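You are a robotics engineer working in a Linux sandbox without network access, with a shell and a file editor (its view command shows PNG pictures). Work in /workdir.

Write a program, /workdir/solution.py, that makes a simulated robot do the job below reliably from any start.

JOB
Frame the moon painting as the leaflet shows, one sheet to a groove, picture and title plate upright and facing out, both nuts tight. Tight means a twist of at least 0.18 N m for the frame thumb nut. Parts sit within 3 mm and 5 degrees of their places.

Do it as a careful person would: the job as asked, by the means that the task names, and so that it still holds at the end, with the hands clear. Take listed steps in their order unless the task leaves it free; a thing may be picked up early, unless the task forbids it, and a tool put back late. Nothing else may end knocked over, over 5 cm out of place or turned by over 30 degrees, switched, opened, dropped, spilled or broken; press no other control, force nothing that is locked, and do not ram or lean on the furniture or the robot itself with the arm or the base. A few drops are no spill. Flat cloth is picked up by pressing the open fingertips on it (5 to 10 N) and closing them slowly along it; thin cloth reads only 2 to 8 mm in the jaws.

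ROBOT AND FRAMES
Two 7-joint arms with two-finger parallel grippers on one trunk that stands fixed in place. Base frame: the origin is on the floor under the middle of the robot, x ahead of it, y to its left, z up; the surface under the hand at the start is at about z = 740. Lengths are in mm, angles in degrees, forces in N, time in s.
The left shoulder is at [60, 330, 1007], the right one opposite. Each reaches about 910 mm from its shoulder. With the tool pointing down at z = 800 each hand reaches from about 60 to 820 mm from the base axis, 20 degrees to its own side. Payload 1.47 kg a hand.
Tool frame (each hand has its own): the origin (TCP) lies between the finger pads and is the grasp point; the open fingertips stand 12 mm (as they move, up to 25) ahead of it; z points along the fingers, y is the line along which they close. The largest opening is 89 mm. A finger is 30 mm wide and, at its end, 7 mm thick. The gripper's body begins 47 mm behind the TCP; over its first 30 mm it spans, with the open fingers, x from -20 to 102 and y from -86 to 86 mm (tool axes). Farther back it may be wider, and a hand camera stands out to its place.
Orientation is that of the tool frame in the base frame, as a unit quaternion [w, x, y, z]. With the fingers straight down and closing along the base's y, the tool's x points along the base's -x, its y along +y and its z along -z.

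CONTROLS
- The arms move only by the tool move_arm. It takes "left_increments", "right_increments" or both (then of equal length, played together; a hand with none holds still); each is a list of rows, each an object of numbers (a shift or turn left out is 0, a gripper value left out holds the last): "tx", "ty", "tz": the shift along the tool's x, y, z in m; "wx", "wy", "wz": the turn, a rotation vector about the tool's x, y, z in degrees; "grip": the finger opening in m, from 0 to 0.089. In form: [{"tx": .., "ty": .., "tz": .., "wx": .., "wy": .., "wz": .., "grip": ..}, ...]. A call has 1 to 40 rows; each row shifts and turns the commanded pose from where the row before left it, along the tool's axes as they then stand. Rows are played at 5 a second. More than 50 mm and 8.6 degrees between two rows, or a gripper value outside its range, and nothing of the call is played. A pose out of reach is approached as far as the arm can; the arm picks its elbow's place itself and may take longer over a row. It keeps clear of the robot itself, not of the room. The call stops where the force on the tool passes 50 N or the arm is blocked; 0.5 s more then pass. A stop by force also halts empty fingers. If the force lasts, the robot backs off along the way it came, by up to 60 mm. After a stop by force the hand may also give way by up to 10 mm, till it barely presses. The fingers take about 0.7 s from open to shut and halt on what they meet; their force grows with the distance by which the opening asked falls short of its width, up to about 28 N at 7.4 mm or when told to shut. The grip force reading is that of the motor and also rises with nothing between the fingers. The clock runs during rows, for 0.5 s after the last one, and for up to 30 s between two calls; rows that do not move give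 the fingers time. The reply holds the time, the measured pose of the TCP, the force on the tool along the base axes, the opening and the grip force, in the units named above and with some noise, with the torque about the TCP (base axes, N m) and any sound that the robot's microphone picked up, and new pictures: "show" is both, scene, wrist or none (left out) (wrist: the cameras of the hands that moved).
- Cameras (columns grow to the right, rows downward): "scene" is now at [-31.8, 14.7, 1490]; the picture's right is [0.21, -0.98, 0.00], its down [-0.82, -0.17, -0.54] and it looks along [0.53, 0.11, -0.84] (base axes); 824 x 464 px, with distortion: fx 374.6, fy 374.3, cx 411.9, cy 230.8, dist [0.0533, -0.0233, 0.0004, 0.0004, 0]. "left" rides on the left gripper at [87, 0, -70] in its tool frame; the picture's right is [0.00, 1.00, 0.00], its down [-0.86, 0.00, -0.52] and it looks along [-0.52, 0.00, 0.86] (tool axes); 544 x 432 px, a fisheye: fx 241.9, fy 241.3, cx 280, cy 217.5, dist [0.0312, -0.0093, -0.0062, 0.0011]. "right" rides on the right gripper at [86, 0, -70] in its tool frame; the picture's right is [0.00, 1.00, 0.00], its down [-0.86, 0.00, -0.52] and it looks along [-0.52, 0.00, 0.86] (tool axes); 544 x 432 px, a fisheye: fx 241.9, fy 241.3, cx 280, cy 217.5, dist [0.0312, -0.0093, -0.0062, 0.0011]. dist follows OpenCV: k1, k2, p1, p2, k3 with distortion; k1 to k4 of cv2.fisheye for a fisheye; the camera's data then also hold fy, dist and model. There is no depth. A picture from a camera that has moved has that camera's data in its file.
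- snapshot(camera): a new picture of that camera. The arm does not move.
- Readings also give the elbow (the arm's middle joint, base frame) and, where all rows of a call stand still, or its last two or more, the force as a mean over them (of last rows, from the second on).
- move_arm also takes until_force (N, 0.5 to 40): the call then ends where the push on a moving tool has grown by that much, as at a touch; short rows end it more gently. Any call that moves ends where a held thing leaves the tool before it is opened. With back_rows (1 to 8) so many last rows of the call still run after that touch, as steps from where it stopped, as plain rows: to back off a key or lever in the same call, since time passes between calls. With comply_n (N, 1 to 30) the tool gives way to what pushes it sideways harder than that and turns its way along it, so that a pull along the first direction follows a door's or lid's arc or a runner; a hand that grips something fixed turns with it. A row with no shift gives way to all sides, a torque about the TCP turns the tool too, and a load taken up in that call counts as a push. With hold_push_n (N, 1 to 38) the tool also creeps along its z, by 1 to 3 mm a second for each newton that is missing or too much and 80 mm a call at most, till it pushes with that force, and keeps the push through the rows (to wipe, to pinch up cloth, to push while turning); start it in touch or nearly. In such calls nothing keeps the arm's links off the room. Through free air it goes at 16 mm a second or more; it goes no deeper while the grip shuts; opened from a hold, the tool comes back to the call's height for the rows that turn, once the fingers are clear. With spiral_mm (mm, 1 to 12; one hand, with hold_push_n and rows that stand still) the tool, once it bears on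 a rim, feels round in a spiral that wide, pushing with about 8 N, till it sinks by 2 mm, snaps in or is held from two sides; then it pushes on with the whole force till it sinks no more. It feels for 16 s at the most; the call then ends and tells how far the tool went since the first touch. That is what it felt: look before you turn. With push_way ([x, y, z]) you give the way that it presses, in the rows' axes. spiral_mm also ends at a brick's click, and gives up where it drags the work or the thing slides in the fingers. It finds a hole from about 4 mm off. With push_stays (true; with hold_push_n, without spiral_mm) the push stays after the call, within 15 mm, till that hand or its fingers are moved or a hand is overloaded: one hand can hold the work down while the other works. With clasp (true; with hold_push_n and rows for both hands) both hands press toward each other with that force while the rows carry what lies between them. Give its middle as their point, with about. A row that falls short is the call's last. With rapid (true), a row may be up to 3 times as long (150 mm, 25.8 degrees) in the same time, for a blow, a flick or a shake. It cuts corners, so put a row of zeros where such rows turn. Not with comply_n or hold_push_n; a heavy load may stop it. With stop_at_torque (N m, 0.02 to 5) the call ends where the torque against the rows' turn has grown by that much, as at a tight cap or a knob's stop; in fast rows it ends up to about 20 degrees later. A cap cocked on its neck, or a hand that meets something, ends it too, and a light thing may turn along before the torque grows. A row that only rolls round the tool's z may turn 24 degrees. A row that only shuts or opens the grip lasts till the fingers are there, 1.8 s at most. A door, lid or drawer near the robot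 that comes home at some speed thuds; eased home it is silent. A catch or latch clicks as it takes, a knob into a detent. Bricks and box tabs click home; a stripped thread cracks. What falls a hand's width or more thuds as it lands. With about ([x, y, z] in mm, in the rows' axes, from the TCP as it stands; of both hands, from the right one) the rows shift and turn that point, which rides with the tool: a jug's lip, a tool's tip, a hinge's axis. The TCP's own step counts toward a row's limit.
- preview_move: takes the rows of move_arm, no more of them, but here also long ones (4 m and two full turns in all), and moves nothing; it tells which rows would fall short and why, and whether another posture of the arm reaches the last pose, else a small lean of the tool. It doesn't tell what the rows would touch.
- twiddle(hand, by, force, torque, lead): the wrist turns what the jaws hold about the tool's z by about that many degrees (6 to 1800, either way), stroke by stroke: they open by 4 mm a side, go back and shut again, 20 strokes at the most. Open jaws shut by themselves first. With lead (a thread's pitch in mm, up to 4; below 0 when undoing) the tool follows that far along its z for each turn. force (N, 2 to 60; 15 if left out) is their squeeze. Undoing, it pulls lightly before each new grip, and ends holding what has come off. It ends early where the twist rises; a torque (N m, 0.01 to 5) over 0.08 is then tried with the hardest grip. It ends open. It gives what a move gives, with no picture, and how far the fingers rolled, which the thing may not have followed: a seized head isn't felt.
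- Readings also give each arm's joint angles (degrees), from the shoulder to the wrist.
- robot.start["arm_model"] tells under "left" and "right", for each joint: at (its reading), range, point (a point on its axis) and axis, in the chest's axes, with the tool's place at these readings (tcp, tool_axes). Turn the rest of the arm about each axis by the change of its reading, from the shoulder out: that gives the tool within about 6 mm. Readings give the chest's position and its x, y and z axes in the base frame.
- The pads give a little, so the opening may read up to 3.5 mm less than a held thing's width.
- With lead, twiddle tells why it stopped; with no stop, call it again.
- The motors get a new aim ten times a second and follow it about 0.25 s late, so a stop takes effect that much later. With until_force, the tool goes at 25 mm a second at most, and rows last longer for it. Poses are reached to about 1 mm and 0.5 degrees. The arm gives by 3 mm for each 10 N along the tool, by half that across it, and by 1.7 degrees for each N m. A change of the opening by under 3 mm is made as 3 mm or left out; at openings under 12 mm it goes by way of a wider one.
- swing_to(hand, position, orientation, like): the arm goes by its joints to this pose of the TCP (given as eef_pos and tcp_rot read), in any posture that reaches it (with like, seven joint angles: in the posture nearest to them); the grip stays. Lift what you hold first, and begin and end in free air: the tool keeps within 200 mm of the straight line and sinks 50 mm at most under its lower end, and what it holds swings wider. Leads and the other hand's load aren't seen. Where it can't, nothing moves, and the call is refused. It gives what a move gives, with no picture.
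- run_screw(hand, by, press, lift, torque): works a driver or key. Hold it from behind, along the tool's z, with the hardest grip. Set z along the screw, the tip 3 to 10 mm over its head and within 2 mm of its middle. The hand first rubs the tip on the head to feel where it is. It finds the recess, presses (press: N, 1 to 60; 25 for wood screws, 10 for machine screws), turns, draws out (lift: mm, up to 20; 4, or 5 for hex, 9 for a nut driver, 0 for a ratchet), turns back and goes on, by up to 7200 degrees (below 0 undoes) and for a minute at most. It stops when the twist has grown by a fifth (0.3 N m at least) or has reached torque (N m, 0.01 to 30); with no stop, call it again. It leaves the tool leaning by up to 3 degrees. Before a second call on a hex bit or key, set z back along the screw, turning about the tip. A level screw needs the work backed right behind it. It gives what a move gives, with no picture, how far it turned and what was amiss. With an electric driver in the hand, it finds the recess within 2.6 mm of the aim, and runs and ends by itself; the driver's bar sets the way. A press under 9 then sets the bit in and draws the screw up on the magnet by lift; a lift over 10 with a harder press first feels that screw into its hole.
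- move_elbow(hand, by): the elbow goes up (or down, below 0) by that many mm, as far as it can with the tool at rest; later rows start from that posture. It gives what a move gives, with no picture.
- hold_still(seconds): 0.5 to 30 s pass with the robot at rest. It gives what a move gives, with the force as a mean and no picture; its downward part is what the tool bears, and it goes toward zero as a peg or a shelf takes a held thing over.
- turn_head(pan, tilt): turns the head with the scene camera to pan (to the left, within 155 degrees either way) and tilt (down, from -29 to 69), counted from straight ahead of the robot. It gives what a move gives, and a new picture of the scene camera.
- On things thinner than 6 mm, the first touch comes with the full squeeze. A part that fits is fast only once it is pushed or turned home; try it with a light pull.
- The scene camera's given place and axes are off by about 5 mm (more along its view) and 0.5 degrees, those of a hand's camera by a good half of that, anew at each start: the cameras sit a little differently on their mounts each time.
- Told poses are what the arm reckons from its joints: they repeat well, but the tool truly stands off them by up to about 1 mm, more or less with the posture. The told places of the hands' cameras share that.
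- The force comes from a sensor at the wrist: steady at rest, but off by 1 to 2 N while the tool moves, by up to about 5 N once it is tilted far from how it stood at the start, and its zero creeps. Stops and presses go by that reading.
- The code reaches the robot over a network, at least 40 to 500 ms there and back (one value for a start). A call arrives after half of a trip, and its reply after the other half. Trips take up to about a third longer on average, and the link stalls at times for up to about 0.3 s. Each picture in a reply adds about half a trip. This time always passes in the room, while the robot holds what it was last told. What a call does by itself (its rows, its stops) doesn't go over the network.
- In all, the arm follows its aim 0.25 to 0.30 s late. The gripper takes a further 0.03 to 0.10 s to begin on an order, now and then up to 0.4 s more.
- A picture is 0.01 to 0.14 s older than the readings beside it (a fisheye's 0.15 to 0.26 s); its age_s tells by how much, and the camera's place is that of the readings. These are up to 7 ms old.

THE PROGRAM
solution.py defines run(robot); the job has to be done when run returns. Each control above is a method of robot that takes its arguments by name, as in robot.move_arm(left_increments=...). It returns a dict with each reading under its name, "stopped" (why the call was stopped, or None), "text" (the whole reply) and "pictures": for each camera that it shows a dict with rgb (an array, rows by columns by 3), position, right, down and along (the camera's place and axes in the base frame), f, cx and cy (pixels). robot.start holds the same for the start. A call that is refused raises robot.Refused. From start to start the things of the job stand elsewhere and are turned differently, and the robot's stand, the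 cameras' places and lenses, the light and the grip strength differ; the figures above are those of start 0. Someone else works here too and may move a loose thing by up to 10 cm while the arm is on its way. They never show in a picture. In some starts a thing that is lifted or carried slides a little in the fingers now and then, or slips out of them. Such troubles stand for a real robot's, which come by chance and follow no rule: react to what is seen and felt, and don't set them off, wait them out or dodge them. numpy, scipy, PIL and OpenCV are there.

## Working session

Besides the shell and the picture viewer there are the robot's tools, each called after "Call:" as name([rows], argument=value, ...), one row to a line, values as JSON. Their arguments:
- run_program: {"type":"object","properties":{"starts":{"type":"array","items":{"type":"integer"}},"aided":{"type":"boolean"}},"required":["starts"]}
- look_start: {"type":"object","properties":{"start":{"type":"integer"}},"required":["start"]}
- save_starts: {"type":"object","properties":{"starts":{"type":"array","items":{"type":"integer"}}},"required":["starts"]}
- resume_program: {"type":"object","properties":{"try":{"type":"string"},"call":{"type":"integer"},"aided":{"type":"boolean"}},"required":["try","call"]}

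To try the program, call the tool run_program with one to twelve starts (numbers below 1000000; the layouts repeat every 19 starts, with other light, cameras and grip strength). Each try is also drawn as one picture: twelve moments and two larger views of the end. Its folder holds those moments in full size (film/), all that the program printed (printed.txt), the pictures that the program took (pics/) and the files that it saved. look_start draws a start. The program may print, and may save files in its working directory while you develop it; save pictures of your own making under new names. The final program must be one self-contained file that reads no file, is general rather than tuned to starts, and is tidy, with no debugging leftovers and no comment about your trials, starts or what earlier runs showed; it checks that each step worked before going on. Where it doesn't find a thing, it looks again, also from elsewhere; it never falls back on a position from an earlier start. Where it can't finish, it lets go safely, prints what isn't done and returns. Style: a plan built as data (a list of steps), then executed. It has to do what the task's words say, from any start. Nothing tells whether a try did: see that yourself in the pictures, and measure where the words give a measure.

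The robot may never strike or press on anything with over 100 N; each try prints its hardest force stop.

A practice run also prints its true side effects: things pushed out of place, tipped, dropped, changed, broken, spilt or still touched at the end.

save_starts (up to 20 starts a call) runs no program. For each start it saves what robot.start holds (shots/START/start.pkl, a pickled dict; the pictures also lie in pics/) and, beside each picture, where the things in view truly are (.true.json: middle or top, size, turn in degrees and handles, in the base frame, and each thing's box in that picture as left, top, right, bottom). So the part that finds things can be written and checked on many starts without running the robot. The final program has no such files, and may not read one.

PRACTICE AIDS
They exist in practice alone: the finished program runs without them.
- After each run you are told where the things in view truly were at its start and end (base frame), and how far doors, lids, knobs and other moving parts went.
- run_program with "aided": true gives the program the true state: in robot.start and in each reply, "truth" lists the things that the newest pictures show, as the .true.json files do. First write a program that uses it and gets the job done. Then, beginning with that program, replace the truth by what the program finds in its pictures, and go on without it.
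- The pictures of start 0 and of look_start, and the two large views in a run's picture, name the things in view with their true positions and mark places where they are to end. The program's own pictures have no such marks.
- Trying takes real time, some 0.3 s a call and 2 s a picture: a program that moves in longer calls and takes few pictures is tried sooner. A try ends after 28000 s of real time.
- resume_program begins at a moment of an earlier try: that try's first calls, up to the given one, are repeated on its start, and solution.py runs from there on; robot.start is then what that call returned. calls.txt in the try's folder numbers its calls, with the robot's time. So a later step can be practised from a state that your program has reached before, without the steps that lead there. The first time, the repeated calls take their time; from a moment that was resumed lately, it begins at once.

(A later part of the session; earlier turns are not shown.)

```bash
cd /workdir && cat src/70_job*
```

```text
# ---------------------------------------------------------------- the worker

# Poses over the board from which the left hand looks at it: x, y, z, yaw, pitch. The right hand's are mirrored.
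SURVEY = ((-30, 270, 270, 70, 0), (110, 240, 280, 165, 0), (10, 120, 240, 265, 0), (-70, 60, 250, 180, -20),
          (-70, -10, 260, 95, 20), (110, -10, 280, 30, 0))
# How a part may have slid in the fingers: along the tool's x, downward, and about the tool's y.
SLIDES = ((0, 0, 0), (0, 5, 0), (0, 10, 0), (0, 15, 0), (5, 0, 0), (-5, 0, 0),
          *((0, down, by) for down in (0, 6, 12) for by in (6, -6, 12, -12)))
# How far off a held part may be: along and about the tool's axes. A sheet is seen edge on.
LOOSENESS = {SHEET: (0.01, 0.4, 0.01, 0.3, 0.01, 0.3), PLATE: (2, 0.3, 1.5, 0.2, 1.5, 0.2)}
# How a part may be put down: ready to be fitted at best, else in a posture on the way there.
POSTURES = {SIDE: ([np.eye(4)], [turn(Y, 90) @ turn(Z, yaw) for yaw in range(0, 360, 90)]),
            RAIL: ([np.eye(4)], [turn(Y, 50), turn(Y, -50)]),
            NUT: [[turn(Y, leaning)] for leaning in (0, 30, 90, 180)]}


class Worker:
    """Finds the parts, takes them and puts them down."""

    def __init__(self, robot):
        self.robot, self.hands = robot, [Hand(robot, 'left'), Hand(robot, 'right')]
        self.scene = None
        self.move, self.held = None, None       # the move in hand, and its part's pose in the tool's frame
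        self.refuge = None                      # where that part can be put if the move comes to nothing
        self.failures = []                      # the hands and their poses with which a part could not be taken

    # Getting about

    def load(self, hand):
        return [self.move.part.shape.at(self.held)] if self.held is not None and self.move.hand is hand else []

    def other(self, hand):
        return self.hands[hand is self.hands[0]]

    def bulk(self, hand):
        """Boxes round a hand and what it holds."""
        return [box.at(hand.pose) for box in gripper_boxes(hand.opening) + self.load(hand)]

    def travel(self, hand, goal):
        """Bring a hand to a pose, the other one out of its way. False if there is no way."""
        self.park(self.other(hand))
        return self.go(hand, goal)

    def go(self, hand, goal):
        if self.scene is None:
            return hand.travel(goal, [Box((-2000, -2000, 0), (2000, 2000, TABLE_HEIGHT + 180))])
        obstacles = self.scene.obstacles(None if self.held is None else self.move.part) + self.scene.grounds()
        return hand.travel(goal, obstacles + self.bulk(self.other(hand)), self.scene.airspace(), self.load(hand))

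    def park(self, hand):
        if distance(hand.pose, hand.rest) > 30 and not self.go(hand, hand.rest):
            hand.rise(raised(hand.aim, max(hand.rest[2, 3] - hand.pose[2, 3], 0)))
            hand.swing_to_rest()
        elif hand.wound_up:
            hand.swing_to_rest()

    def withdraw(self, hand):
        """Take an empty hand up and out of whatever it has been at."""
        rise = self.scene.board[2, 3] + 230 - hand.pose[2, 3]
        if rise > 0:
            if hand.opening > 0.8 and hand.reading('grip_force') > 5:
                hand.grip(min(hand.opening + 14, 89))
            hand.rise(backed_off(hand.aim, rise))

    # Looking

    def look_round(self, board, change=0.0):
        """Views of the board from both hands' cameras. With a change they are taken from other places."""
        views = []
        for hand in self.hands:
            for x, y, z, yaw, pitch in SURVEY:
                goal = board @ pointing_down(x - change, y * hand.sign, z + change, (yaw + change) * hand.sign, pitch)
                if self.travel(hand, hand.within_reach(goal)):
                    if hand.opening < 80:
                        hand.grip(89)
                    views.append(hand.look())
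        return views

    def survey(self):
        """Find the board and all that is on it."""
        for hand in self.hands:
            self.park(hand)
        for pan, tilt_down in ((12, 54), (-15, 54), (40, 54), (12, 40)):
            overview = View(self.robot.turn_head(pan=pan, tilt=tilt_down)['pictures']['scene'])
            board = find_board([overview])
            if board is not None:
                views = self.look_round(board)
                board, foot, support = calibrate(views, find_board([overview, *views]))
                if support > 0.65:
                    break
        else:
            raise Trouble('the board with the foot is not to be seen')
        self.scene = Scene(board)
        self.scene.move_foot(foot)
        self.scene.leaflet = find_leaflet([overview, *views], board)
        self.scene.find_standing(views, overview)
        self.find_parts(views)

    def find_parts(self, views):
        """Find what is not yet fitted, with more views from elsewhere while something is missing."""
        for change in (25, 50, None):
            if not self.scene.find_lost(views) + self.scene.find_loose(views) or not change:
                break
            views = views + self.look_round(self.scene.board, change)

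    def look_at(self, part):
        """Views of a part from close by and from four sides."""
        views, flat = [], part.shape in STANDS
        x, y, top = *part.pose[:2, 3], highest(part.shape, part.pose)
        for yaw in heading(part.pose[:3, int(abs(part.pose[2, 0]) > 0.7)]) + vec(0, 180, 90, 270):
            poses = np.array([pointing_down(x, y, top + height, yaw, pitch) @ shift(x=back) for height in (60, 100, 140)
                              for pitch in (0, 20, -20) for back in (0, -60, 50)[:2 + flat]])
            sights = (poses @ self.hands[0].mount.told)[:, :3, 3] - part.pose[:3, 3]
            extra = np.array([distance(T, part.pose) / 40 for T in poses]) - 6 * flat * np.abs(unit(sights) @ part.pose[:3, 0])
            extra[clearance(poses, gripper_boxes(89), self.scene.obstacles()) < 20] = np.inf
            costs = np.array([hand.effort(poses) + extra for hand in self.hands])
            for number, n in zip(*np.unravel_index(np.argsort(costs, axis=None)[:4], costs.shape)):
                if costs[number, n] < np.inf and self.travel(self.hands[number], poses[n]):
                    self.hands[number].grip(89)
                    views.append(self.hands[number].look())
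                    break
        if not views:
            raise Trouble(f'the {part.name} cannot be looked at')
        return views

    def inspect(self, part):
        """Find a part's exact pose and which way up it is."""
        if not self.scene.find_near(part, self.look_at(part)):
            raise Missed(part)
        part.sure = True

    def confirm(self, part, hand):
        """Make sure that a part is on its seat: by the hand that is over it, else from all sides."""
        if not (self.scene.shows_seated(part, [hand.look()]) or self.scene.shows_seated(part, self.look_at(part))):
            raise Missed(part, 'is not on its seat')

    def sight(self, part, views):
        """Correct the pose of a part that is about to be taken."""
        if part.stand:
            T, support = self.scene.in_stand(part, views)
        else:
            spread = (3, 3, 0.7, 0.1, 0.1, 4) if tilt(part.pose) < 3 else (1.5, 1.5, 1.5, 2, 2, 2)
            reaches = (5, 3, 2, 2) if part.shape in STANDS else (10, 7, 4, 3, 2, 2)
            T, fit = locate(part.shape.edges, part.pose, views[-1:], self.scene.blockers(part), spread, reaches)
            support = fit.support * (fit.count >= 15)
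            if part.shape is NUT:
                T = at_height(T, part.pose[2, 3], views[-1].eye)
        if support < (0.3 if part.shape in STANDS else 0.5):
            raise Missed(part)
        part.pose = T

    def sight_held(self, view):
        """Correct the held part's pose in the fingers."""
        tool, shape = view.tool, self.move.part.shape
        pivot, hiding = tool @ shift(z=15), self.scene.blockers(self.move.part)
        spread, best = LOOSENESS.get(shape, (2, 1, 1.5, 0.2, 1.5, 0.2)), (0.0, None)
        reaches = (3, 2, 2) if shape is SHEET else (10, 7, 4, 3, 2, 2)
        if shape is SHEET:
            normal, middle = self.held[:3, 0], self.held[:3, 3]
            self.held = shift(y=jaw_middle(view) - normal @ (middle - 15 * Z) / normal[1]) @ self.held
        for x, down, by in SLIDES[:{SHEET: 1, NUT: 3}.get(shape)]:
            start = raised(pivot @ nudge((x, 0, 0, 0, by, 0)) @ inverse(pivot) @ tool @ self.held, -down)
            T, fit = locate(shape.edges, start, [view], hiding, spread, reaches, pivot)
            if fit.support > best[0] + 0.08:
                best = (fit.support, T)
            if best[0] > 0.72:
                break
        support, T = best
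        if support > 0.4:
            self.held = inverse(tool) @ (slid_from(tool @ self.held, T, view.eye) if shape is NUT else T)

    # Choosing how to take a part

    def room(self, tools, part, opening, heights):
        """For each pose, the gripper's least gap to other things up to a height over it; none if it meets the ground."""
        boxes, obstacles = gripper_boxes(opening), self.scene.obstacles(part)
        room = 30.0 * (clearance(tools, boxes, self.scene.grounds(), 2.0) > 1.2)
        for share in np.linspace(0, 1, 6):
            if (still := room > 0).any():
                gaps = clearance(backed_off(tools, share * heights)[still], boxes, obstacles, 15.0)
                room[still] = np.minimum(room[still], gaps)
        return room

    def pick_costs(self, part, poses, grasp):
        """For each hand, what it costs to grip the part so at each of these poses; infinite where it cannot."""
        tools = poses @ grasp.entry
        if tools[:, 2, 2].min() > -0.45:
            return np.full((2, len(poses)), np.inf)
        standoffs = highest(part.shape, poses) + STANDOFF - tools[:, 2, 3]
        costs = np.array([np.maximum(hand.effort(tools), hand.effort(backed_off(tools, standoffs))) for hand in self.hands])
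        if (within := costs.min(0) < np.inf).any():
            room = self.room(tools[within], part, grasp.opening, standoffs[within])
            costs[:, within] += np.where(room > 3, 4 * ramp(room, 12, 3), np.inf)
        return costs + grasp.cost + 3 * np.abs(tools[:, 2, 1])

    def has_room(self, move, release):
        """Whether the hand has room where it has lifted the part, and where it lets go at a height over the goal."""
        lifted, end = move.lift @ move.pick, raised(move.goal @ move.grasp.T, release)
        return (self.room(end[None], move.part, move.grasp.width + 14, 60)[0] > 4
                and self.room(lifted[None], move.part, move.grasp.width, 0)[0] > 3)

    def choose(self, parts, grasps, goals, hover, release=0.0, goal_costs=0.0):
        """The easiest move of one of the parts to one of the goals. None if there is none."""
        for hand in self.hands:
            if hand.wound_up:
                self.park(hand)
        options = []
        for part, grasp in itertools.product(parts, grasps if len(goals) else ()):
            for hand, cost in zip(self.hands, self.pick_costs(part, part.gripped_pose[None], grasp)[:, 0]):
                if cost < np.inf:
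                    pick, ends = part.gripped_pose @ grasp.entry, goals @ grasp.T
                    cost += sum(3 for other, T in self.failures if other is hand and distance(T, pick) < 15 and angle(T, pick) < 12)
                    costs = cost + goal_costs + np.maximum(hand.effort(ends), hand.effort(raised(ends, hover)))
                    options += [(costs[n], Move(part, hand, grasp, goals[n], hover))
                                for n in np.argsort(costs)[:36] if costs[n] < np.inf]
        options.sort(key=lambda option: option[0])
        clear = (move for _, move in options if self.has_room(move, release))
        for move in itertools.islice(clear, 40):
            self.park(self.other(move.hand))
            if move.hand.can_visit(move.stops):
                return move
        return None

    # Taking and letting go

    def take(self, move):
        """Grip the part and lift it."""
        part, hand, grasp = move.part, move.hand, move.grasp
        self.move = move
        self.failures.append((hand, move.pick))
        self.approach(move)
        off = step_of(inverse(hand.pose) @ move.pick)
        if grasp.feels and hand.touch(raised(hand.aim, -8), 2, 1):
            hand.follow([raised(hand.aim, 1)])
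        hand.grip(0)
        least = grasp.width - min(3.5, grasp.width / 2)
        if not least < hand.opening < grasp.span + 2.5:
            raise Missed(part, 'did not come between the fingers')
        self.failures.pop()
        hand.least_opening = least / 2
        self.held = nudge(off * (1, 0, 1, 0, 1, 0)) @ inverse(grasp.T) @ shift(z=0.8 * (part.shape is NUT))
        self.refuge = move.goal if part.shape in STANDS and not part.stand else hand.pose @ self.held
        lift, part.stand = move.lift, None
        hand.move(lift @ hand.aim, 8)

    def approach(self, move):
        """Bring the open fingers round the part, looking at it on the way."""
        part, hand, grasp, views = move.part, move.hand, move.grasp, []
        if abs(hand.opening - grasp.opening) > 3 and hand.pose[2, 3] > self.scene.board[2, 3] + 200:
            hand.grip(grasp.opening)
        for aside in (-60, 0) if part.shape is SHEET and part.stand else (0,):
            over = shift(*aside * self.scene.board[:3, 0]) @ backed_off(move.pick, move.standoff)
            if not self.travel(hand, hand.within_reach(over, 5)):
                raise Trouble(f'there is no way to the {part.name}')
            if abs(hand.opening - grasp.opening) > 3:
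                hand.grip(grasp.opening)
            views.append(hand.look())
        self.sight(part, views)
        hand.settle(backed_off(move.pick, move.standoff - 25))
        if hand.touch(move.pick, 5, 4) and distance(hand.pose, move.pick) > 3:
            raise Missed(part, 'is not free to be gripped')
        if part.shape is not SHEET:
            self.sight(part, [hand.look()])
        if distance(hand.pose, move.pick) > 5:
            raise Missed(part, 'has moved')
        if distance(hand.pose, move.pick) > 1.5:
            hand.touch(move.pick, 5)

    def carry(self, goal):
        if not self.travel(self.move.hand, goal @ inverse(self.held)):
            raise Trouble(f'there is no way to carry the {self.move.part.name}')

    def part_with(self):
        """Note that the held part is held no more."""
        part = self.move.part
        part.pose = part.left_at = self.move.hand.pose @ self.held
        self.held = None

    def let_go(self):
        """Open the fingers and draw them up, clear of the part."""
        hand, part = self.move.hand, self.move.part
        self.part_with()
        hand.grip(min(self.move.grasp.width + (12 if part.shape is SHEET else 14), 89))
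        hand.rise(backed_off(hand.aim, highest(part.shape, part.pose) - hand.pose[2, 3] + 60))

    def put_down(self, goal):
        """Put the held part down at a goal other than its seat."""
        scene, hand, part = self.scene, self.move.hand, self.move.part
        stand = scene.stand_of(part.shape, goal)
        self.carry(raised(goal, 30))
        view = hand.look()
        self.sight_held(view)
        if stand:
            scene.locate_stand(stand, [view], [box.at(hand.pose) for box in self.load(hand)])
            self.slot_in(stand, scene.set_in(stand, part.shape, goal))
        else:
            hand.settle(raised(goal, 12) @ inverse(self.held))
            hand.touch(raised(hand.aim, -18), 3, 2)
        part.sure = False
        self.let_go()

    def slot_in(self, stand, goal):
        """Set the held sheet or plate on a stand's blocks, and rub it over them until it has sunk into the slot."""
        hand, across = self.move.hand, self.scene.slots[stand][:3, 0]
        hand.settle(shift(*3.5 * across) @ raised(goal, stand.depth + 14) @ inverse(self.held))
        force = np.clip(hand.wrench[2] + 2.5, 1, 8)
        hand.touch(raised(hand.aim, -stand.depth - 22), 3, 1.5)
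        top = hand.pose[2, 3]
        for slide in [-0.8] * 10 + [0.8] * 12:
            sunk = top - hand.pose[2, 3]
            if sunk > stand.depth - 2:
                break
            self.rub(force, slide * (sunk < 1.5) * across, 0.7)

    def rub(self, force, slide, yaw):
        """Press the held part down while it is slid along, and turned to and fro by the yaw."""
        hand = self.move.hand
        middle = pose(None, (hand.aim @ self.held)[:3, 3])
        turns = [middle @ turn(Z, yaw * way) @ inverse(middle) for way in (0, 1, 1, -1, -1, 0)]
        hand.press(force, [shift(*slide) @ T @ hand.aim for T in turns])

    # Setting right a part that cannot be fitted as it is

    def resting_goals(self, part, postures):
        """Goals on free spots of the board in each of the postures and any yaw, and their costs."""
        scene, goals, rooms = self.scene, [], []
        spots = place(scene.board, grid(np.arange(-130, 131, 20), np.arange(-370, 371, 20), [0]).reshape(-1, 3))
        for posture, yaw in itertools.product(postures, range(0, 360, 30)):
            poses = np.tile(level(0, 0, -lowest(part.shape, posture), yaw) @ posture, (len(spots), 1, 1))
            corners = place(poses[0], part.shape.outline.points) + spots[:, None]
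            poses[:, :3, 3] += spots
            to_edge = (BOARD.high - np.abs(BOARD.at(scene.board).local(corners)))[..., :2].min((1, 2))
            room = np.minimum(clearance(poses, [part.shape], scene.obstacles(part), 70.0), to_edge + 7)
            for _ in range(6):
                if room.max() > 15:
                    goals.append(poses[room.argmax()])
                    rooms.append(room.max())
                    room[np.linalg.norm(spots - spots[room.argmax()], axis=1) < 70] = 0
        rested = np.reshape([T if tilt(T) > 60 else laid_flat(part.shape, T, scene.board) for T in goals], (-1, 4, 4))
        onward = [self.pick_costs(part, rested, grasp).min(0) for grasp in MOVING[part.shape]
                  if grasp.cost < 2.3 and tilt(grasp.T @ DOWN) < max(46, tilt(postures[0]) - 44)]
        costs = 2 * ramp(np.array(rooms), 70, 15) + np.min(onward, axis=0)
        spins = [turn(Z, yaw) for yaw in range(0, 360, 30 if part.shape is NUT else 360)]
        return np.reshape([T @ spin for T in goals for spin in spins], (-1, 4, 4)), np.repeat(costs, len(spins))

    def stowing_goals(self, part, turns):
        """Goals for a sheet or the plate from which that many quarter turns are left to do, and their costs."""
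        scene, shape, goals = self.scene, part.shape, []
        if shape is PLATE and turns == 1:
            tops = [scene.board @ box.middle @ shift(z=box.half[2] + 1) for stand in SHEET_STANDS for box in stand.boxes]
            goals = [top @ turn(Z, yaw) @ turn(Y, face) for top in tops for yaw in range(0, 360, 90) for face in (90, -90)]
        elif turns < 2 or part.name in SIGNS:
            rolls = {90 * turns, -90 * turns % 360} | (set() if part.name in SIGNS else {90 * turns + 180})
            goals = [scene.set_in(stand, shape, scene.slots[stand] @ turn(Z, yaw) @ turn(X, roll))
                     for stand in STANDS[shape] for yaw in (0, 180) for roll in rolls]
        goals = np.reshape(goals, (-1, 4, 4))
        goals = goals[clearance(raised(goals, 15), [shape], scene.obstacles(part)) > 2] if len(goals) else goals
        return goals, 3.0 * (part.name in SIGNS) * (goals[:, :3, 0] @ scene.board[:3, 0] < -0.5)

    def set_right(self, part):
        """Move a part: to where it is ready to be fitted if that can be done, else nearer to that."""
        if part.shape in STANDS:
            choices = (self.stowing_goals(part, turns) for turns in range(3))
        else:
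            choices = (self.resting_goals(part, postures) for postures in POSTURES[part.shape])
        for goals, costs in choices:
            if move := self.choose([part], MOVING[part.shape], goals, 30, 10 * (part.shape is NUT and tilt(part.pose) > 120), costs):
                self.take(move)
                self.put_down(move.goal)
                return
        raise Missed(part, 'cannot be taken where it is')

    # Mishaps

    def take_note(self, trouble):
        """Strike off the part that a trouble shows to be gone."""
        if isinstance(trouble, Slipped) and self.held is not None:
            self.part_with()
            self.scene.lose(self.move.part)
        elif isinstance(trouble, Missed):
            self.scene.lose(trouble.part)

    def put_back(self):
        """Put down what is still held: in its refuge, or else on whatever is under it."""
        try:
            self.put_down(self.refuge)
        except Trouble as trouble:
            if isinstance(trouble, Slipped) or self.held is None:
                raise
            self.move.hand.touch(raised(self.move.hand.aim, -400), 3, 5)
            self.move.part.sure = False
            self.let_go()

    def recover(self):
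        """After a mishap: empty the hands, get them out and look for everything anew."""
        if self.held is not None:
            self.put_back()
        for hand in self.hands:
            self.withdraw(hand)
        views = self.look_round(self.scene.board)
        self.scene.track_foot(views, search=True)
        self.find_parts(views)

    def finish(self):
        """Put down what is still held, and take the hands away."""
        actions = [self.put_back] * (self.held is not None) + [functools.partial(self.park, hand) for hand in self.hands]
        for action in actions:
            try:
                action()
            except Trouble as trouble:
                self.take_note(trouble)
                print(f'While clearing the hands: {trouble}.')
```

```bash
cd /workdir && cat src/80_steps* src/90_plan* src/55_grasps*
```

```text
# ---------------------------------------------------------------- the steps

# The path along which a part is rubbed over the rim of its pocket or slot, and how far it is turned to and fro.
RUBS = {SIDE: (((0, 0), (0, 0), (1.2, 0), (0, 1.2), (-1.2, 0), (0, -1.2), (0, 0)), 2.0),
        PLATE: (((0, 0), (0, 0), (0, 2), (0, -2), (1.2, -2), (1.2, 2), (-1.2, 2), (-1.2, -2), (0, 0)), 0.7)}
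THREAD = 6.0                        # how far a nut has to be screwed down


class Odds:
    """How likely a seat is to be off from where the pictures put it, across the frame and along it."""

    SPACING = 0.25
    SPOTS = grid(np.arange(-2, 2.1, SPACING), np.arange(-6, 6.1, SPACING))
    PLAY = vec(0.9, 1.1)            # how far off a part may be and still go in

    def __init__(self):
        self.odds = (1 + (self.SPOTS ** 2).sum(-1) / 4) ** -2.5
        self.errors = [vec(0, 0)]   # by how much the hand came off its aims

    def aim(self):
        best = ndimage.gaussian_filter(self.odds, 0.7 * self.PLAY / self.SPACING).argmax()
        return self.SPOTS.reshape(-1, 2)[best] - np.mean(self.errors, 0)

    def rule_out(self, aim, reached, bearing):
        """Take in a try that failed. A part that bore on one end was probably too far toward that end."""
        self.errors.append(np.clip(reached - aim, -1, 1))
        across, along = np.moveaxis((aim + self.errors[-1] - self.SPOTS) / self.PLAY, 2, 0)
        self.odds *= 1 - 0.8 * np.exp(-across ** 4 - along ** 4)
        self.odds *= 1 + 0.7 * np.tanh(bearing / 50) * np.tanh(along / 1.5) * np.exp(-(across / 2) ** 2)


class Insert:
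    """A step: lower a part onto its seat on the foot.

    hover is the height over the seat at which it is lined up. aside is how far behind that the hand has to be
    for its camera to see the frame past the part.
    """

    def __init__(self, title, name, seat, hover, turns=(0,), aside=0.0):
        self.title, self.name, self.seat = title, name, seat
        self.hover, self.turns, self.aside = hover, turns, aside

    def is_done(self, scene):
        return scene.fitted(self.seat) is not None

    def attempt(self, worker):
        scene, parts = worker.scene, worker.scene.free(self.name)
        if not parts:
            raise Trouble(f'no {self.name} is to be seen')
        for part in parts:
            if not part.sure:
                worker.inspect(part)
        shape, goals = parts[0].shape, np.array([scene.foot @ self.seat @ turn(Z, yaw) for yaw in self.turns])
        ready = [part for part in parts if part.ready]
        move = worker.choose(ready, FITTING[shape], goals, self.hover, release=24 * (shape is SHEET))
        if move is None:
            worker.set_right(parts[0])
            return
        seat = inverse(scene.foot) @ move.goal
        worker.take(move)
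        worker.carry(raised(scene.foot @ shift(self.aside) @ seat, self.hover + 16))
        try:
            self.fit(worker, seat)
        except Slipped:
            if self.height(worker, seat) > self.hover - 8:
                raise
            worker.part_with()      # it was on its way in, and may have dropped onto its seat
            worker.withdraw(move.hand)
        else:
            worker.let_go()
        move.part.seat = seat
        scene.move_foot(scene.foot)
        worker.confirm(move.part, move.hand)

    def fit(self, worker, seat):
        """Try for the seat, each time where the tries before leave it likeliest."""
        hand, shape, odds = worker.move.hand, worker.move.part.shape, Odds()
        for _ in range(12):
            self.line_up(worker, seat)
            free, aim = hand.wrench, odds.aim()
            if self.lower(worker, shift(*aim) @ seat):
                return
            reached = self.off_seat(worker, seat)[:2]
            odds.rule_out(aim, reached, self.bearing_point(worker, free) if shape is SHEET else 0)
        hand.move(raised(hand.aim, self.hover - self.height(worker, seat)), 8)
        raise Trouble(f'the {self.name} does not go in')

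    def line_up(self, worker, seat):
        """Bring the held part over its seat, by pictures that show both."""
        scene, hand = worker.scene, worker.move.hand
        if self.height(worker, seat) < self.hover - 3:
            hand.move(raised(hand.aim, self.hover - self.height(worker, seat)), 8)
        for tried in range(4):
            wanted = raised(scene.foot @ shift(self.aside) @ seat, self.hover) @ inverse(worker.held)
            if tried and distance(hand.aim, wanted) < 2.5 and angle(hand.aim, wanted) < 1:
                break
            if hand.settle(wanted, until_force=4):      # it has slid down in the fingers
                sag = max(self.height(worker, seat) - self.hover + 8, 0)
                worker.held = inverse(hand.pose) @ raised(hand.pose @ worker.held, -sag)
                hand.move(raised(hand.aim, 10))
            view = hand.look()
            if not scene.track_foot([view], [box.at(hand.pose) for box in worker.load(hand)], search=True):
                raise Trouble('the frame is not where it was')
            worker.sight_held(view)
        if self.aside:
            hand.settle(raised(scene.foot @ seat, self.hover) @ inverse(worker.held))

    def off_seat(self, worker, seat):
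        """Where the held part is from its seat, in the foot's axes."""
        return (inverse(worker.scene.foot) @ worker.move.hand.pose @ worker.held - seat)[:3, 3]

    def height(self, worker, seat):
        return self.off_seat(worker, seat)[2]

    def lower(self, worker, seat):
        """Lower the held part to where it can be let go. False if it is stopped before that."""
        hand, shape = worker.move.hand, worker.move.part.shape
        goal, force = worker.scene.foot @ seat @ inverse(worker.held), 3.5
        release, slack = 0.0, {RAIL: 4.0, NUT: 3.0}.get(shape, 2.5)
        if shape is SHEET:
            tips = min(box.at(inverse(worker.held)).skin(50)[:, 2].min() for box in finger_boxes(14))
            release = SHEET.high[2] - tips + 6      # the fingers stay clear of the other sheets
        for _ in range(4):
            heights = np.arange(release - 2.5 * (shape is not SHEET), self.height(worker, seat), 3)[::-1]
            hand.follow([raised(goal, height) for height in heights], until_force=force)
            height = self.height(worker, seat)
            if height - release < slack:
                return True
            bottom = seat[2, 3] + height + shape.low[2]
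            if shape in RUBS and height < 8:
                return self.find_pocket(worker, seat)
            if shape is PLATE or shape is SHEET and bottom > SIDE_TOP - 8:
                break
            if bottom > ROD_TOP - 14:
                hand.press(8)
                if shape is not NUT and self.height(worker, seat) > height - 1.5:
                    hand.press(6, spiral_mm=2.5)
                if shape is NUT or self.height(worker, seat) < slack:
                    return self.height(worker, seat) < slack
                goal = shift(*0.6 * (hand.pose @ worker.held - goal @ worker.held)[:2, 3]) @ goal
            elif force == 10:
                break
            force = 10
        return False

    def find_pocket(self, worker, seat):
        """Rub a side or the plate over the foot until it has sunk in. True if it has."""
        path, yaw = RUBS[worker.move.part.shape]
        for slide in np.diff(path, axis=0):
            worker.rub(4.5, worker.scene.foot[:3, :2] @ slide, yaw)
            if self.height(worker, seat) < 3.5:
                worker.move.hand.press(5)
                break
        return self.height(worker, seat) < 2.5

    def bearing_point(self, worker, free):
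        """Where along the frame the held part bears on it. free is the wrench without any touch."""
        hand, foot = worker.move.hand, worker.scene.foot
        for _ in range(5):
            hand.follow([raised(hand.aim, -0.7)] * 2)
            if (push := hand.wrench - free)[2] > 1.6:
                return 1000 * push[3:] @ foot[:3, 0] / push[2] + (inverse(foot) @ hand.pose)[1, 3]
        return 0.0


class Tighten:
    """A step: screw down the nut that sits on a rod."""

    def __init__(self, title, seat):
        self.title, self.seat = title, seat

    def is_done(self, scene):
        return scene.fitted(self.seat).tight

    def attempt(self, worker):
        nut = worker.scene.fitted(self.seat)
        hand = self.surround(worker, nut)
        for _ in range(5):
            if stopped := hand.call('twiddle', hand=hand.name, by=1300, force=15, torque=0.25, lead=1.0):
                break
        nut.seat = raised(nut.seat, self.seat[2, 3] - nut.seat[2, 3])
        worker.scene.move_foot(worker.scene.foot)
        nut.tight = 'rose to the torque' in stopped
        hand.grip(44)
        hand.move(raised(hand.aim, 35))
        worker.confirm(nut, hand)

    def surround(self, worker, nut):
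        """Bring the open fingers of the better placed hand round the nut. Gives that hand."""
        poses = np.array([levelled(nut.pose) @ pointing_down(0, 0, 20.5, yaw) for yaw in range(0, 360, 15)])
        costs = np.array([hand.effort(raised(poses, 35)) + np.abs(hand.roll(poses)) / 90 for hand in worker.hands])
        number, yaw = np.unravel_index(costs.argmin(), costs.shape)
        hand, goal = worker.hands[number], poses[yaw]
        if not worker.travel(hand, raised(goal, 35)):
            raise Trouble('the nut is out of reach')
        hand.grip(44)
        hand.settle(raised(goal, 20))
        view = hand.look()
        worker.scene.track_foot([view])
        T, fit = locate(NUT.edges, nut.pose, [view], [], (2, 2, 2, 0.1, 0.1, 1))
        goal[:2, 3] = (at_height(T, nut.pose[2, 3], view.eye) if fit.support > 0.5 else nut.pose)[:2, 3]
        hand.follow([raised(goal, height) for height in range(18, -1, -3)], until_force=5)
        return hand


# ---------------------------------------------------------------- the plan

NUT_SEATS = [shift(FRAME_X, y, SIDE_TOP + 14 + 7) for y in (ROD_Y, -ROD_Y)]

PLAN = [
    Insert('left side', 'side', level(FRAME_X, POCKET_Y, FLOOR + 56, -90), hover=145),
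    Insert('right side', 'side', level(FRAME_X, -POCKET_Y, FLOOR + 56, 90), hover=145),
    *[Insert(name, name, shift(FRAME_X + x, 0, FOOT_TOP + 52.5), hover=115)
      for name, x in zip(('backing board', 'painting', 'mount', 'pane'), GROOVES)],
    Insert('top rail', 'rail', shift(FRAME_X, 0, SIDE_TOP + 7), hover=35, turns=(0, 180), aside=55),
    Insert('left nut', 'nut', raised(NUT_SEATS[0], THREAD), hover=16, turns=range(0, 360, 15)),
    Tighten('left nut tight', NUT_SEATS[0]),
    Insert('right nut', 'nut', raised(NUT_SEATS[1], THREAD), hover=16, turns=range(0, 360, 15)),
    Tighten('right nut tight', NUT_SEATS[1]),
    Insert('title plate', 'plate', shift(SLOT_X, 0, FLOOR + 11), hover=16),
]


def execute(plan, worker):
    """Work at the first step that is not done, until none is left. After a trouble, recover first."""
    attempts, upset = dict.fromkeys(plan, 0), False
    while step := next((step for step in plan if not step.is_done(worker.scene)), None):
        attempts[step] += 1
        if attempts[step] > 20:
            raise Trouble(f'the step "{step.title}" keeps failing')
        try:
            if upset:
                worker.recover()
            else:
                step.attempt(worker)
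            upset = False
        except Trouble as trouble:
            print(f'{step.title}: {trouble}; looking again.')
            worker.take_note(trouble)
            upset = True


def run(robot):
    worker = Worker(robot)
    try:
        worker.survey()
        execute(PLAN, worker)
    except Trouble as trouble:
        left = itertools.dropwhile(lambda step: worker.scene and step.is_done(worker.scene), PLAN)
        print(f'Stopped: {trouble}. Not done: {", ".join(step.title for step in left)}.')
    worker.finish()
# ---------------------------------------------------------------- ways to hold the parts

STANDOFF = 65.0                     # the TCP's height over a part when the hand stops to look at it


class Grasp:
    """The tool's pose T in a part's frame, the part's width there and the opening to come with.

    The fingers go to the entry pose and close on a span; these differ from T and the width where the part
    swings round once it is lifted. A grasp that feels lowers its fingertips to the ground before it closes.
    """

    def __init__(self, T, width, opening, cost, entry=None, span=None, feels=False):
        self.T, self.width, self.opening, self.cost, self.feels = T, width, opening, cost, feels
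        self.entry, self.span = T if entry is None else entry, span or width


def grasps(shape, widths, heights, pitches, bites, gaps=(12, 5)):
    """All grasps across the widths (by yaw) whose fingertips pass a point of the shape's axis by a bite.

    Of the heights, bites and gaps the first are the best.
    """
    found, ranked = [], (enumerate(options) for options in (heights, bites, gaps))
    for (yaw, width), pitch, (i, height), (j, bite), (k, gap) in itertools.product(widths.items(), pitches, *ranked):
        T = pointing_down(0, 0, height, yaw, pitch) @ shift(z=bite - tip_reach(width))
        if clearance([T], GRIPPER_BODY, [shape])[0] > 6:
            cost = 0.7 * i + 0.7 * j + k + 1.5 * (width < max(widths.values()))
            found.append(Grasp(T, width, width + 2 * gap, cost))
    return found


def sheet_grasps():
    """Grasps on a sheet's faces at any edge or corner. A lying sheet is met at a slant, one finger under it."""
    found = []
    for quarter, slant, yaw in itertools.product(range(4), range(-60, 61, 10), (90, 270)):
        half_width, half_height = SHEET.half[1:][::(-1) ** quarter]
        spots = [(share * (half_width - 16), 0, (12, 8)) for share in (0, 0.5, -0.5, 1, -1)]
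        for along, slope, bites in [*spots, (half_width, 45, (20, 14))]:
            edge = turn(X, 90 * quarter) @ shift(0, along, half_height) @ turn(X, -slope) @ pointing_down(0, 0, 0, yaw)
            for rank, bite in enumerate(bites):
                thickness = 2 / np.cos(np.radians(slant))
                span = thickness + bite * np.tan(np.radians(abs(slant)))
                opening = span + (10 if slant else 24)
                aside = np.sign(slant) * ((opening - thickness) / 2 - 2)
                entry = edge @ turn(X, slant) @ shift(0, aside, bite - tip_reach(opening))
                cost = 1.5 * rank + (slant / 25) ** 2 + abs(slant) / 20 + abs(along) / 60
                found.append(Grasp(edge @ shift(z=bite - tip_reach(2)), 2, opening, cost, entry, span))
    return found


def plate_grasps():
    """Grasps on the plate's ends from all round, and those that pinch it off the ground."""
    ends = {0: 60, 180: 60}
    found = [Grasp(grasp.T @ shift(x), 60, grasp.opening, grasp.cost + abs(x) / 4)
             for grasp in grasps(PLATE, ends, (0,), range(-180, 180, 5), (4, 1), (7,)) for x in (0, 3, -3)]
    return found + [Grasp(grasp.T, 60, grasp.opening, 2.5, grasp.T @ shift(z=-4), feels=True)
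                    for grasp in grasps(PLATE, ends, (0,), (90, -90), (1,), (5,))]


def side_grasps(steepest):
    return grasps(SIDE, {0: 36, 180: 36, 90: 25, 270: 25}, (34, 16, -2), range(-steepest, steepest + 1, 15), (8, 0))


def nut_grasps(steepest):
    widths = dict.fromkeys(range(0, 360, 15), 26)
    return grasps(NUT, widths, (0,), range(-steepest, steepest + 1, 15), (4.5, 1.5, -1.5), (10, 5))


def overturned_nut_grasps():
    """Grasps on a nut that lies on its head. The steep ones pinch it with the lower corner of the fingertips."""
    ways = ((180, 0, 6.5), (135, 9.5, 5), (-135, -9.5, 5), (120, 8.5, 3.5))     # pitch, shift across the tips, bite
    return [Grasp(pointing_down(0, 0, -2, yaw, pitch) @ shift(x, 0, bite - tip_reach(26)), 26, 40, 1)
            for yaw in range(0, 360, 30) for pitch, x, bite in ways]


def edgewise_rail_grasps():
    """Grasps on the faces of a rail that stands on its narrow edge."""
    return [Grasp(turn(Y, side) @ pointing_down(0, 0, 20, yaw) @ shift(z=12 - tip_reach(14)), 14, 34, 1)
            for side in (90, -90) for yaw in (90, 270)]


# The grasps in which a part can be fitted, and those in which it can be moved about.
FITTING = {SIDE: side_grasps(45),
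           SHEET: grasps(SHEET, {90: 2, 270: 2}, (52.5,), range(-30, 31, 10), (12,), (13,)),
           RAIL: grasps(RAIL, {90: 40, 270: 40}, (0,), range(-20, 21, 10), (4.5, 2, 0)),
           NUT: nut_grasps(30),
           PLATE: grasps(PLATE, {0: 60}, (18.8,), (30, 35), (15,), (10,))}
MOVING = {SIDE: side_grasps(120), SHEET: sheet_grasps(), RAIL: FITTING[RAIL] + edgewise_rail_grasps(),
          NUT: nut_grasps(90) + overturned_nut_grasps(), PLATE: plate_grasps()}


def backed_off(T, by):
    """The tool, or each of them, drawn back upward in the plane of its fingers."""
    T = T.copy()
    T[..., :3, 3] += unit(Z - T[..., 2:3, 1] * T[..., :3, 1]) * np.asarray(by)[..., None]
    return T


class Move:
    """A part to be taken by a hand in a grasp and put at a goal, after hovering over it."""

    def __init__(self, part, hand, grasp, goal, hover):
        self.part, self.hand, self.grasp, self.goal, self.hover = part, hand, grasp, goal, hover

    @property
    def pick(self):
        return self.part.gripped_pose @ self.grasp.entry

    @property
    def standoff(self):
        """How far above the grasp the hand stops to look at the part."""
        return highest(self.part.shape, self.part.pose) - self.pick[2, 3] + STANDOFF

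    @property
    def lift(self):
        """The hand's shift after which the part hangs free. If it swings round, its far end is not dragged."""
        shape, lying, hanging = self.part.shape, self.part.gripped_pose, self.pick @ inverse(self.grasp.T)
        far = np.clip(-self.grasp.T[:3, 3], shape.low, shape.high)
        x, y, _ = place(lying, far) - place(hanging, far)
        return shift(x, y, 30 + max(lowest(shape, lying) - lowest(shape, hanging), 0))

    @property
    def stops(self):
        end = self.goal @ self.grasp.T
        return [backed_off(self.pick, self.standoff), self.pick, self.lift @ self.pick, raised(end, self.hover), end]
```

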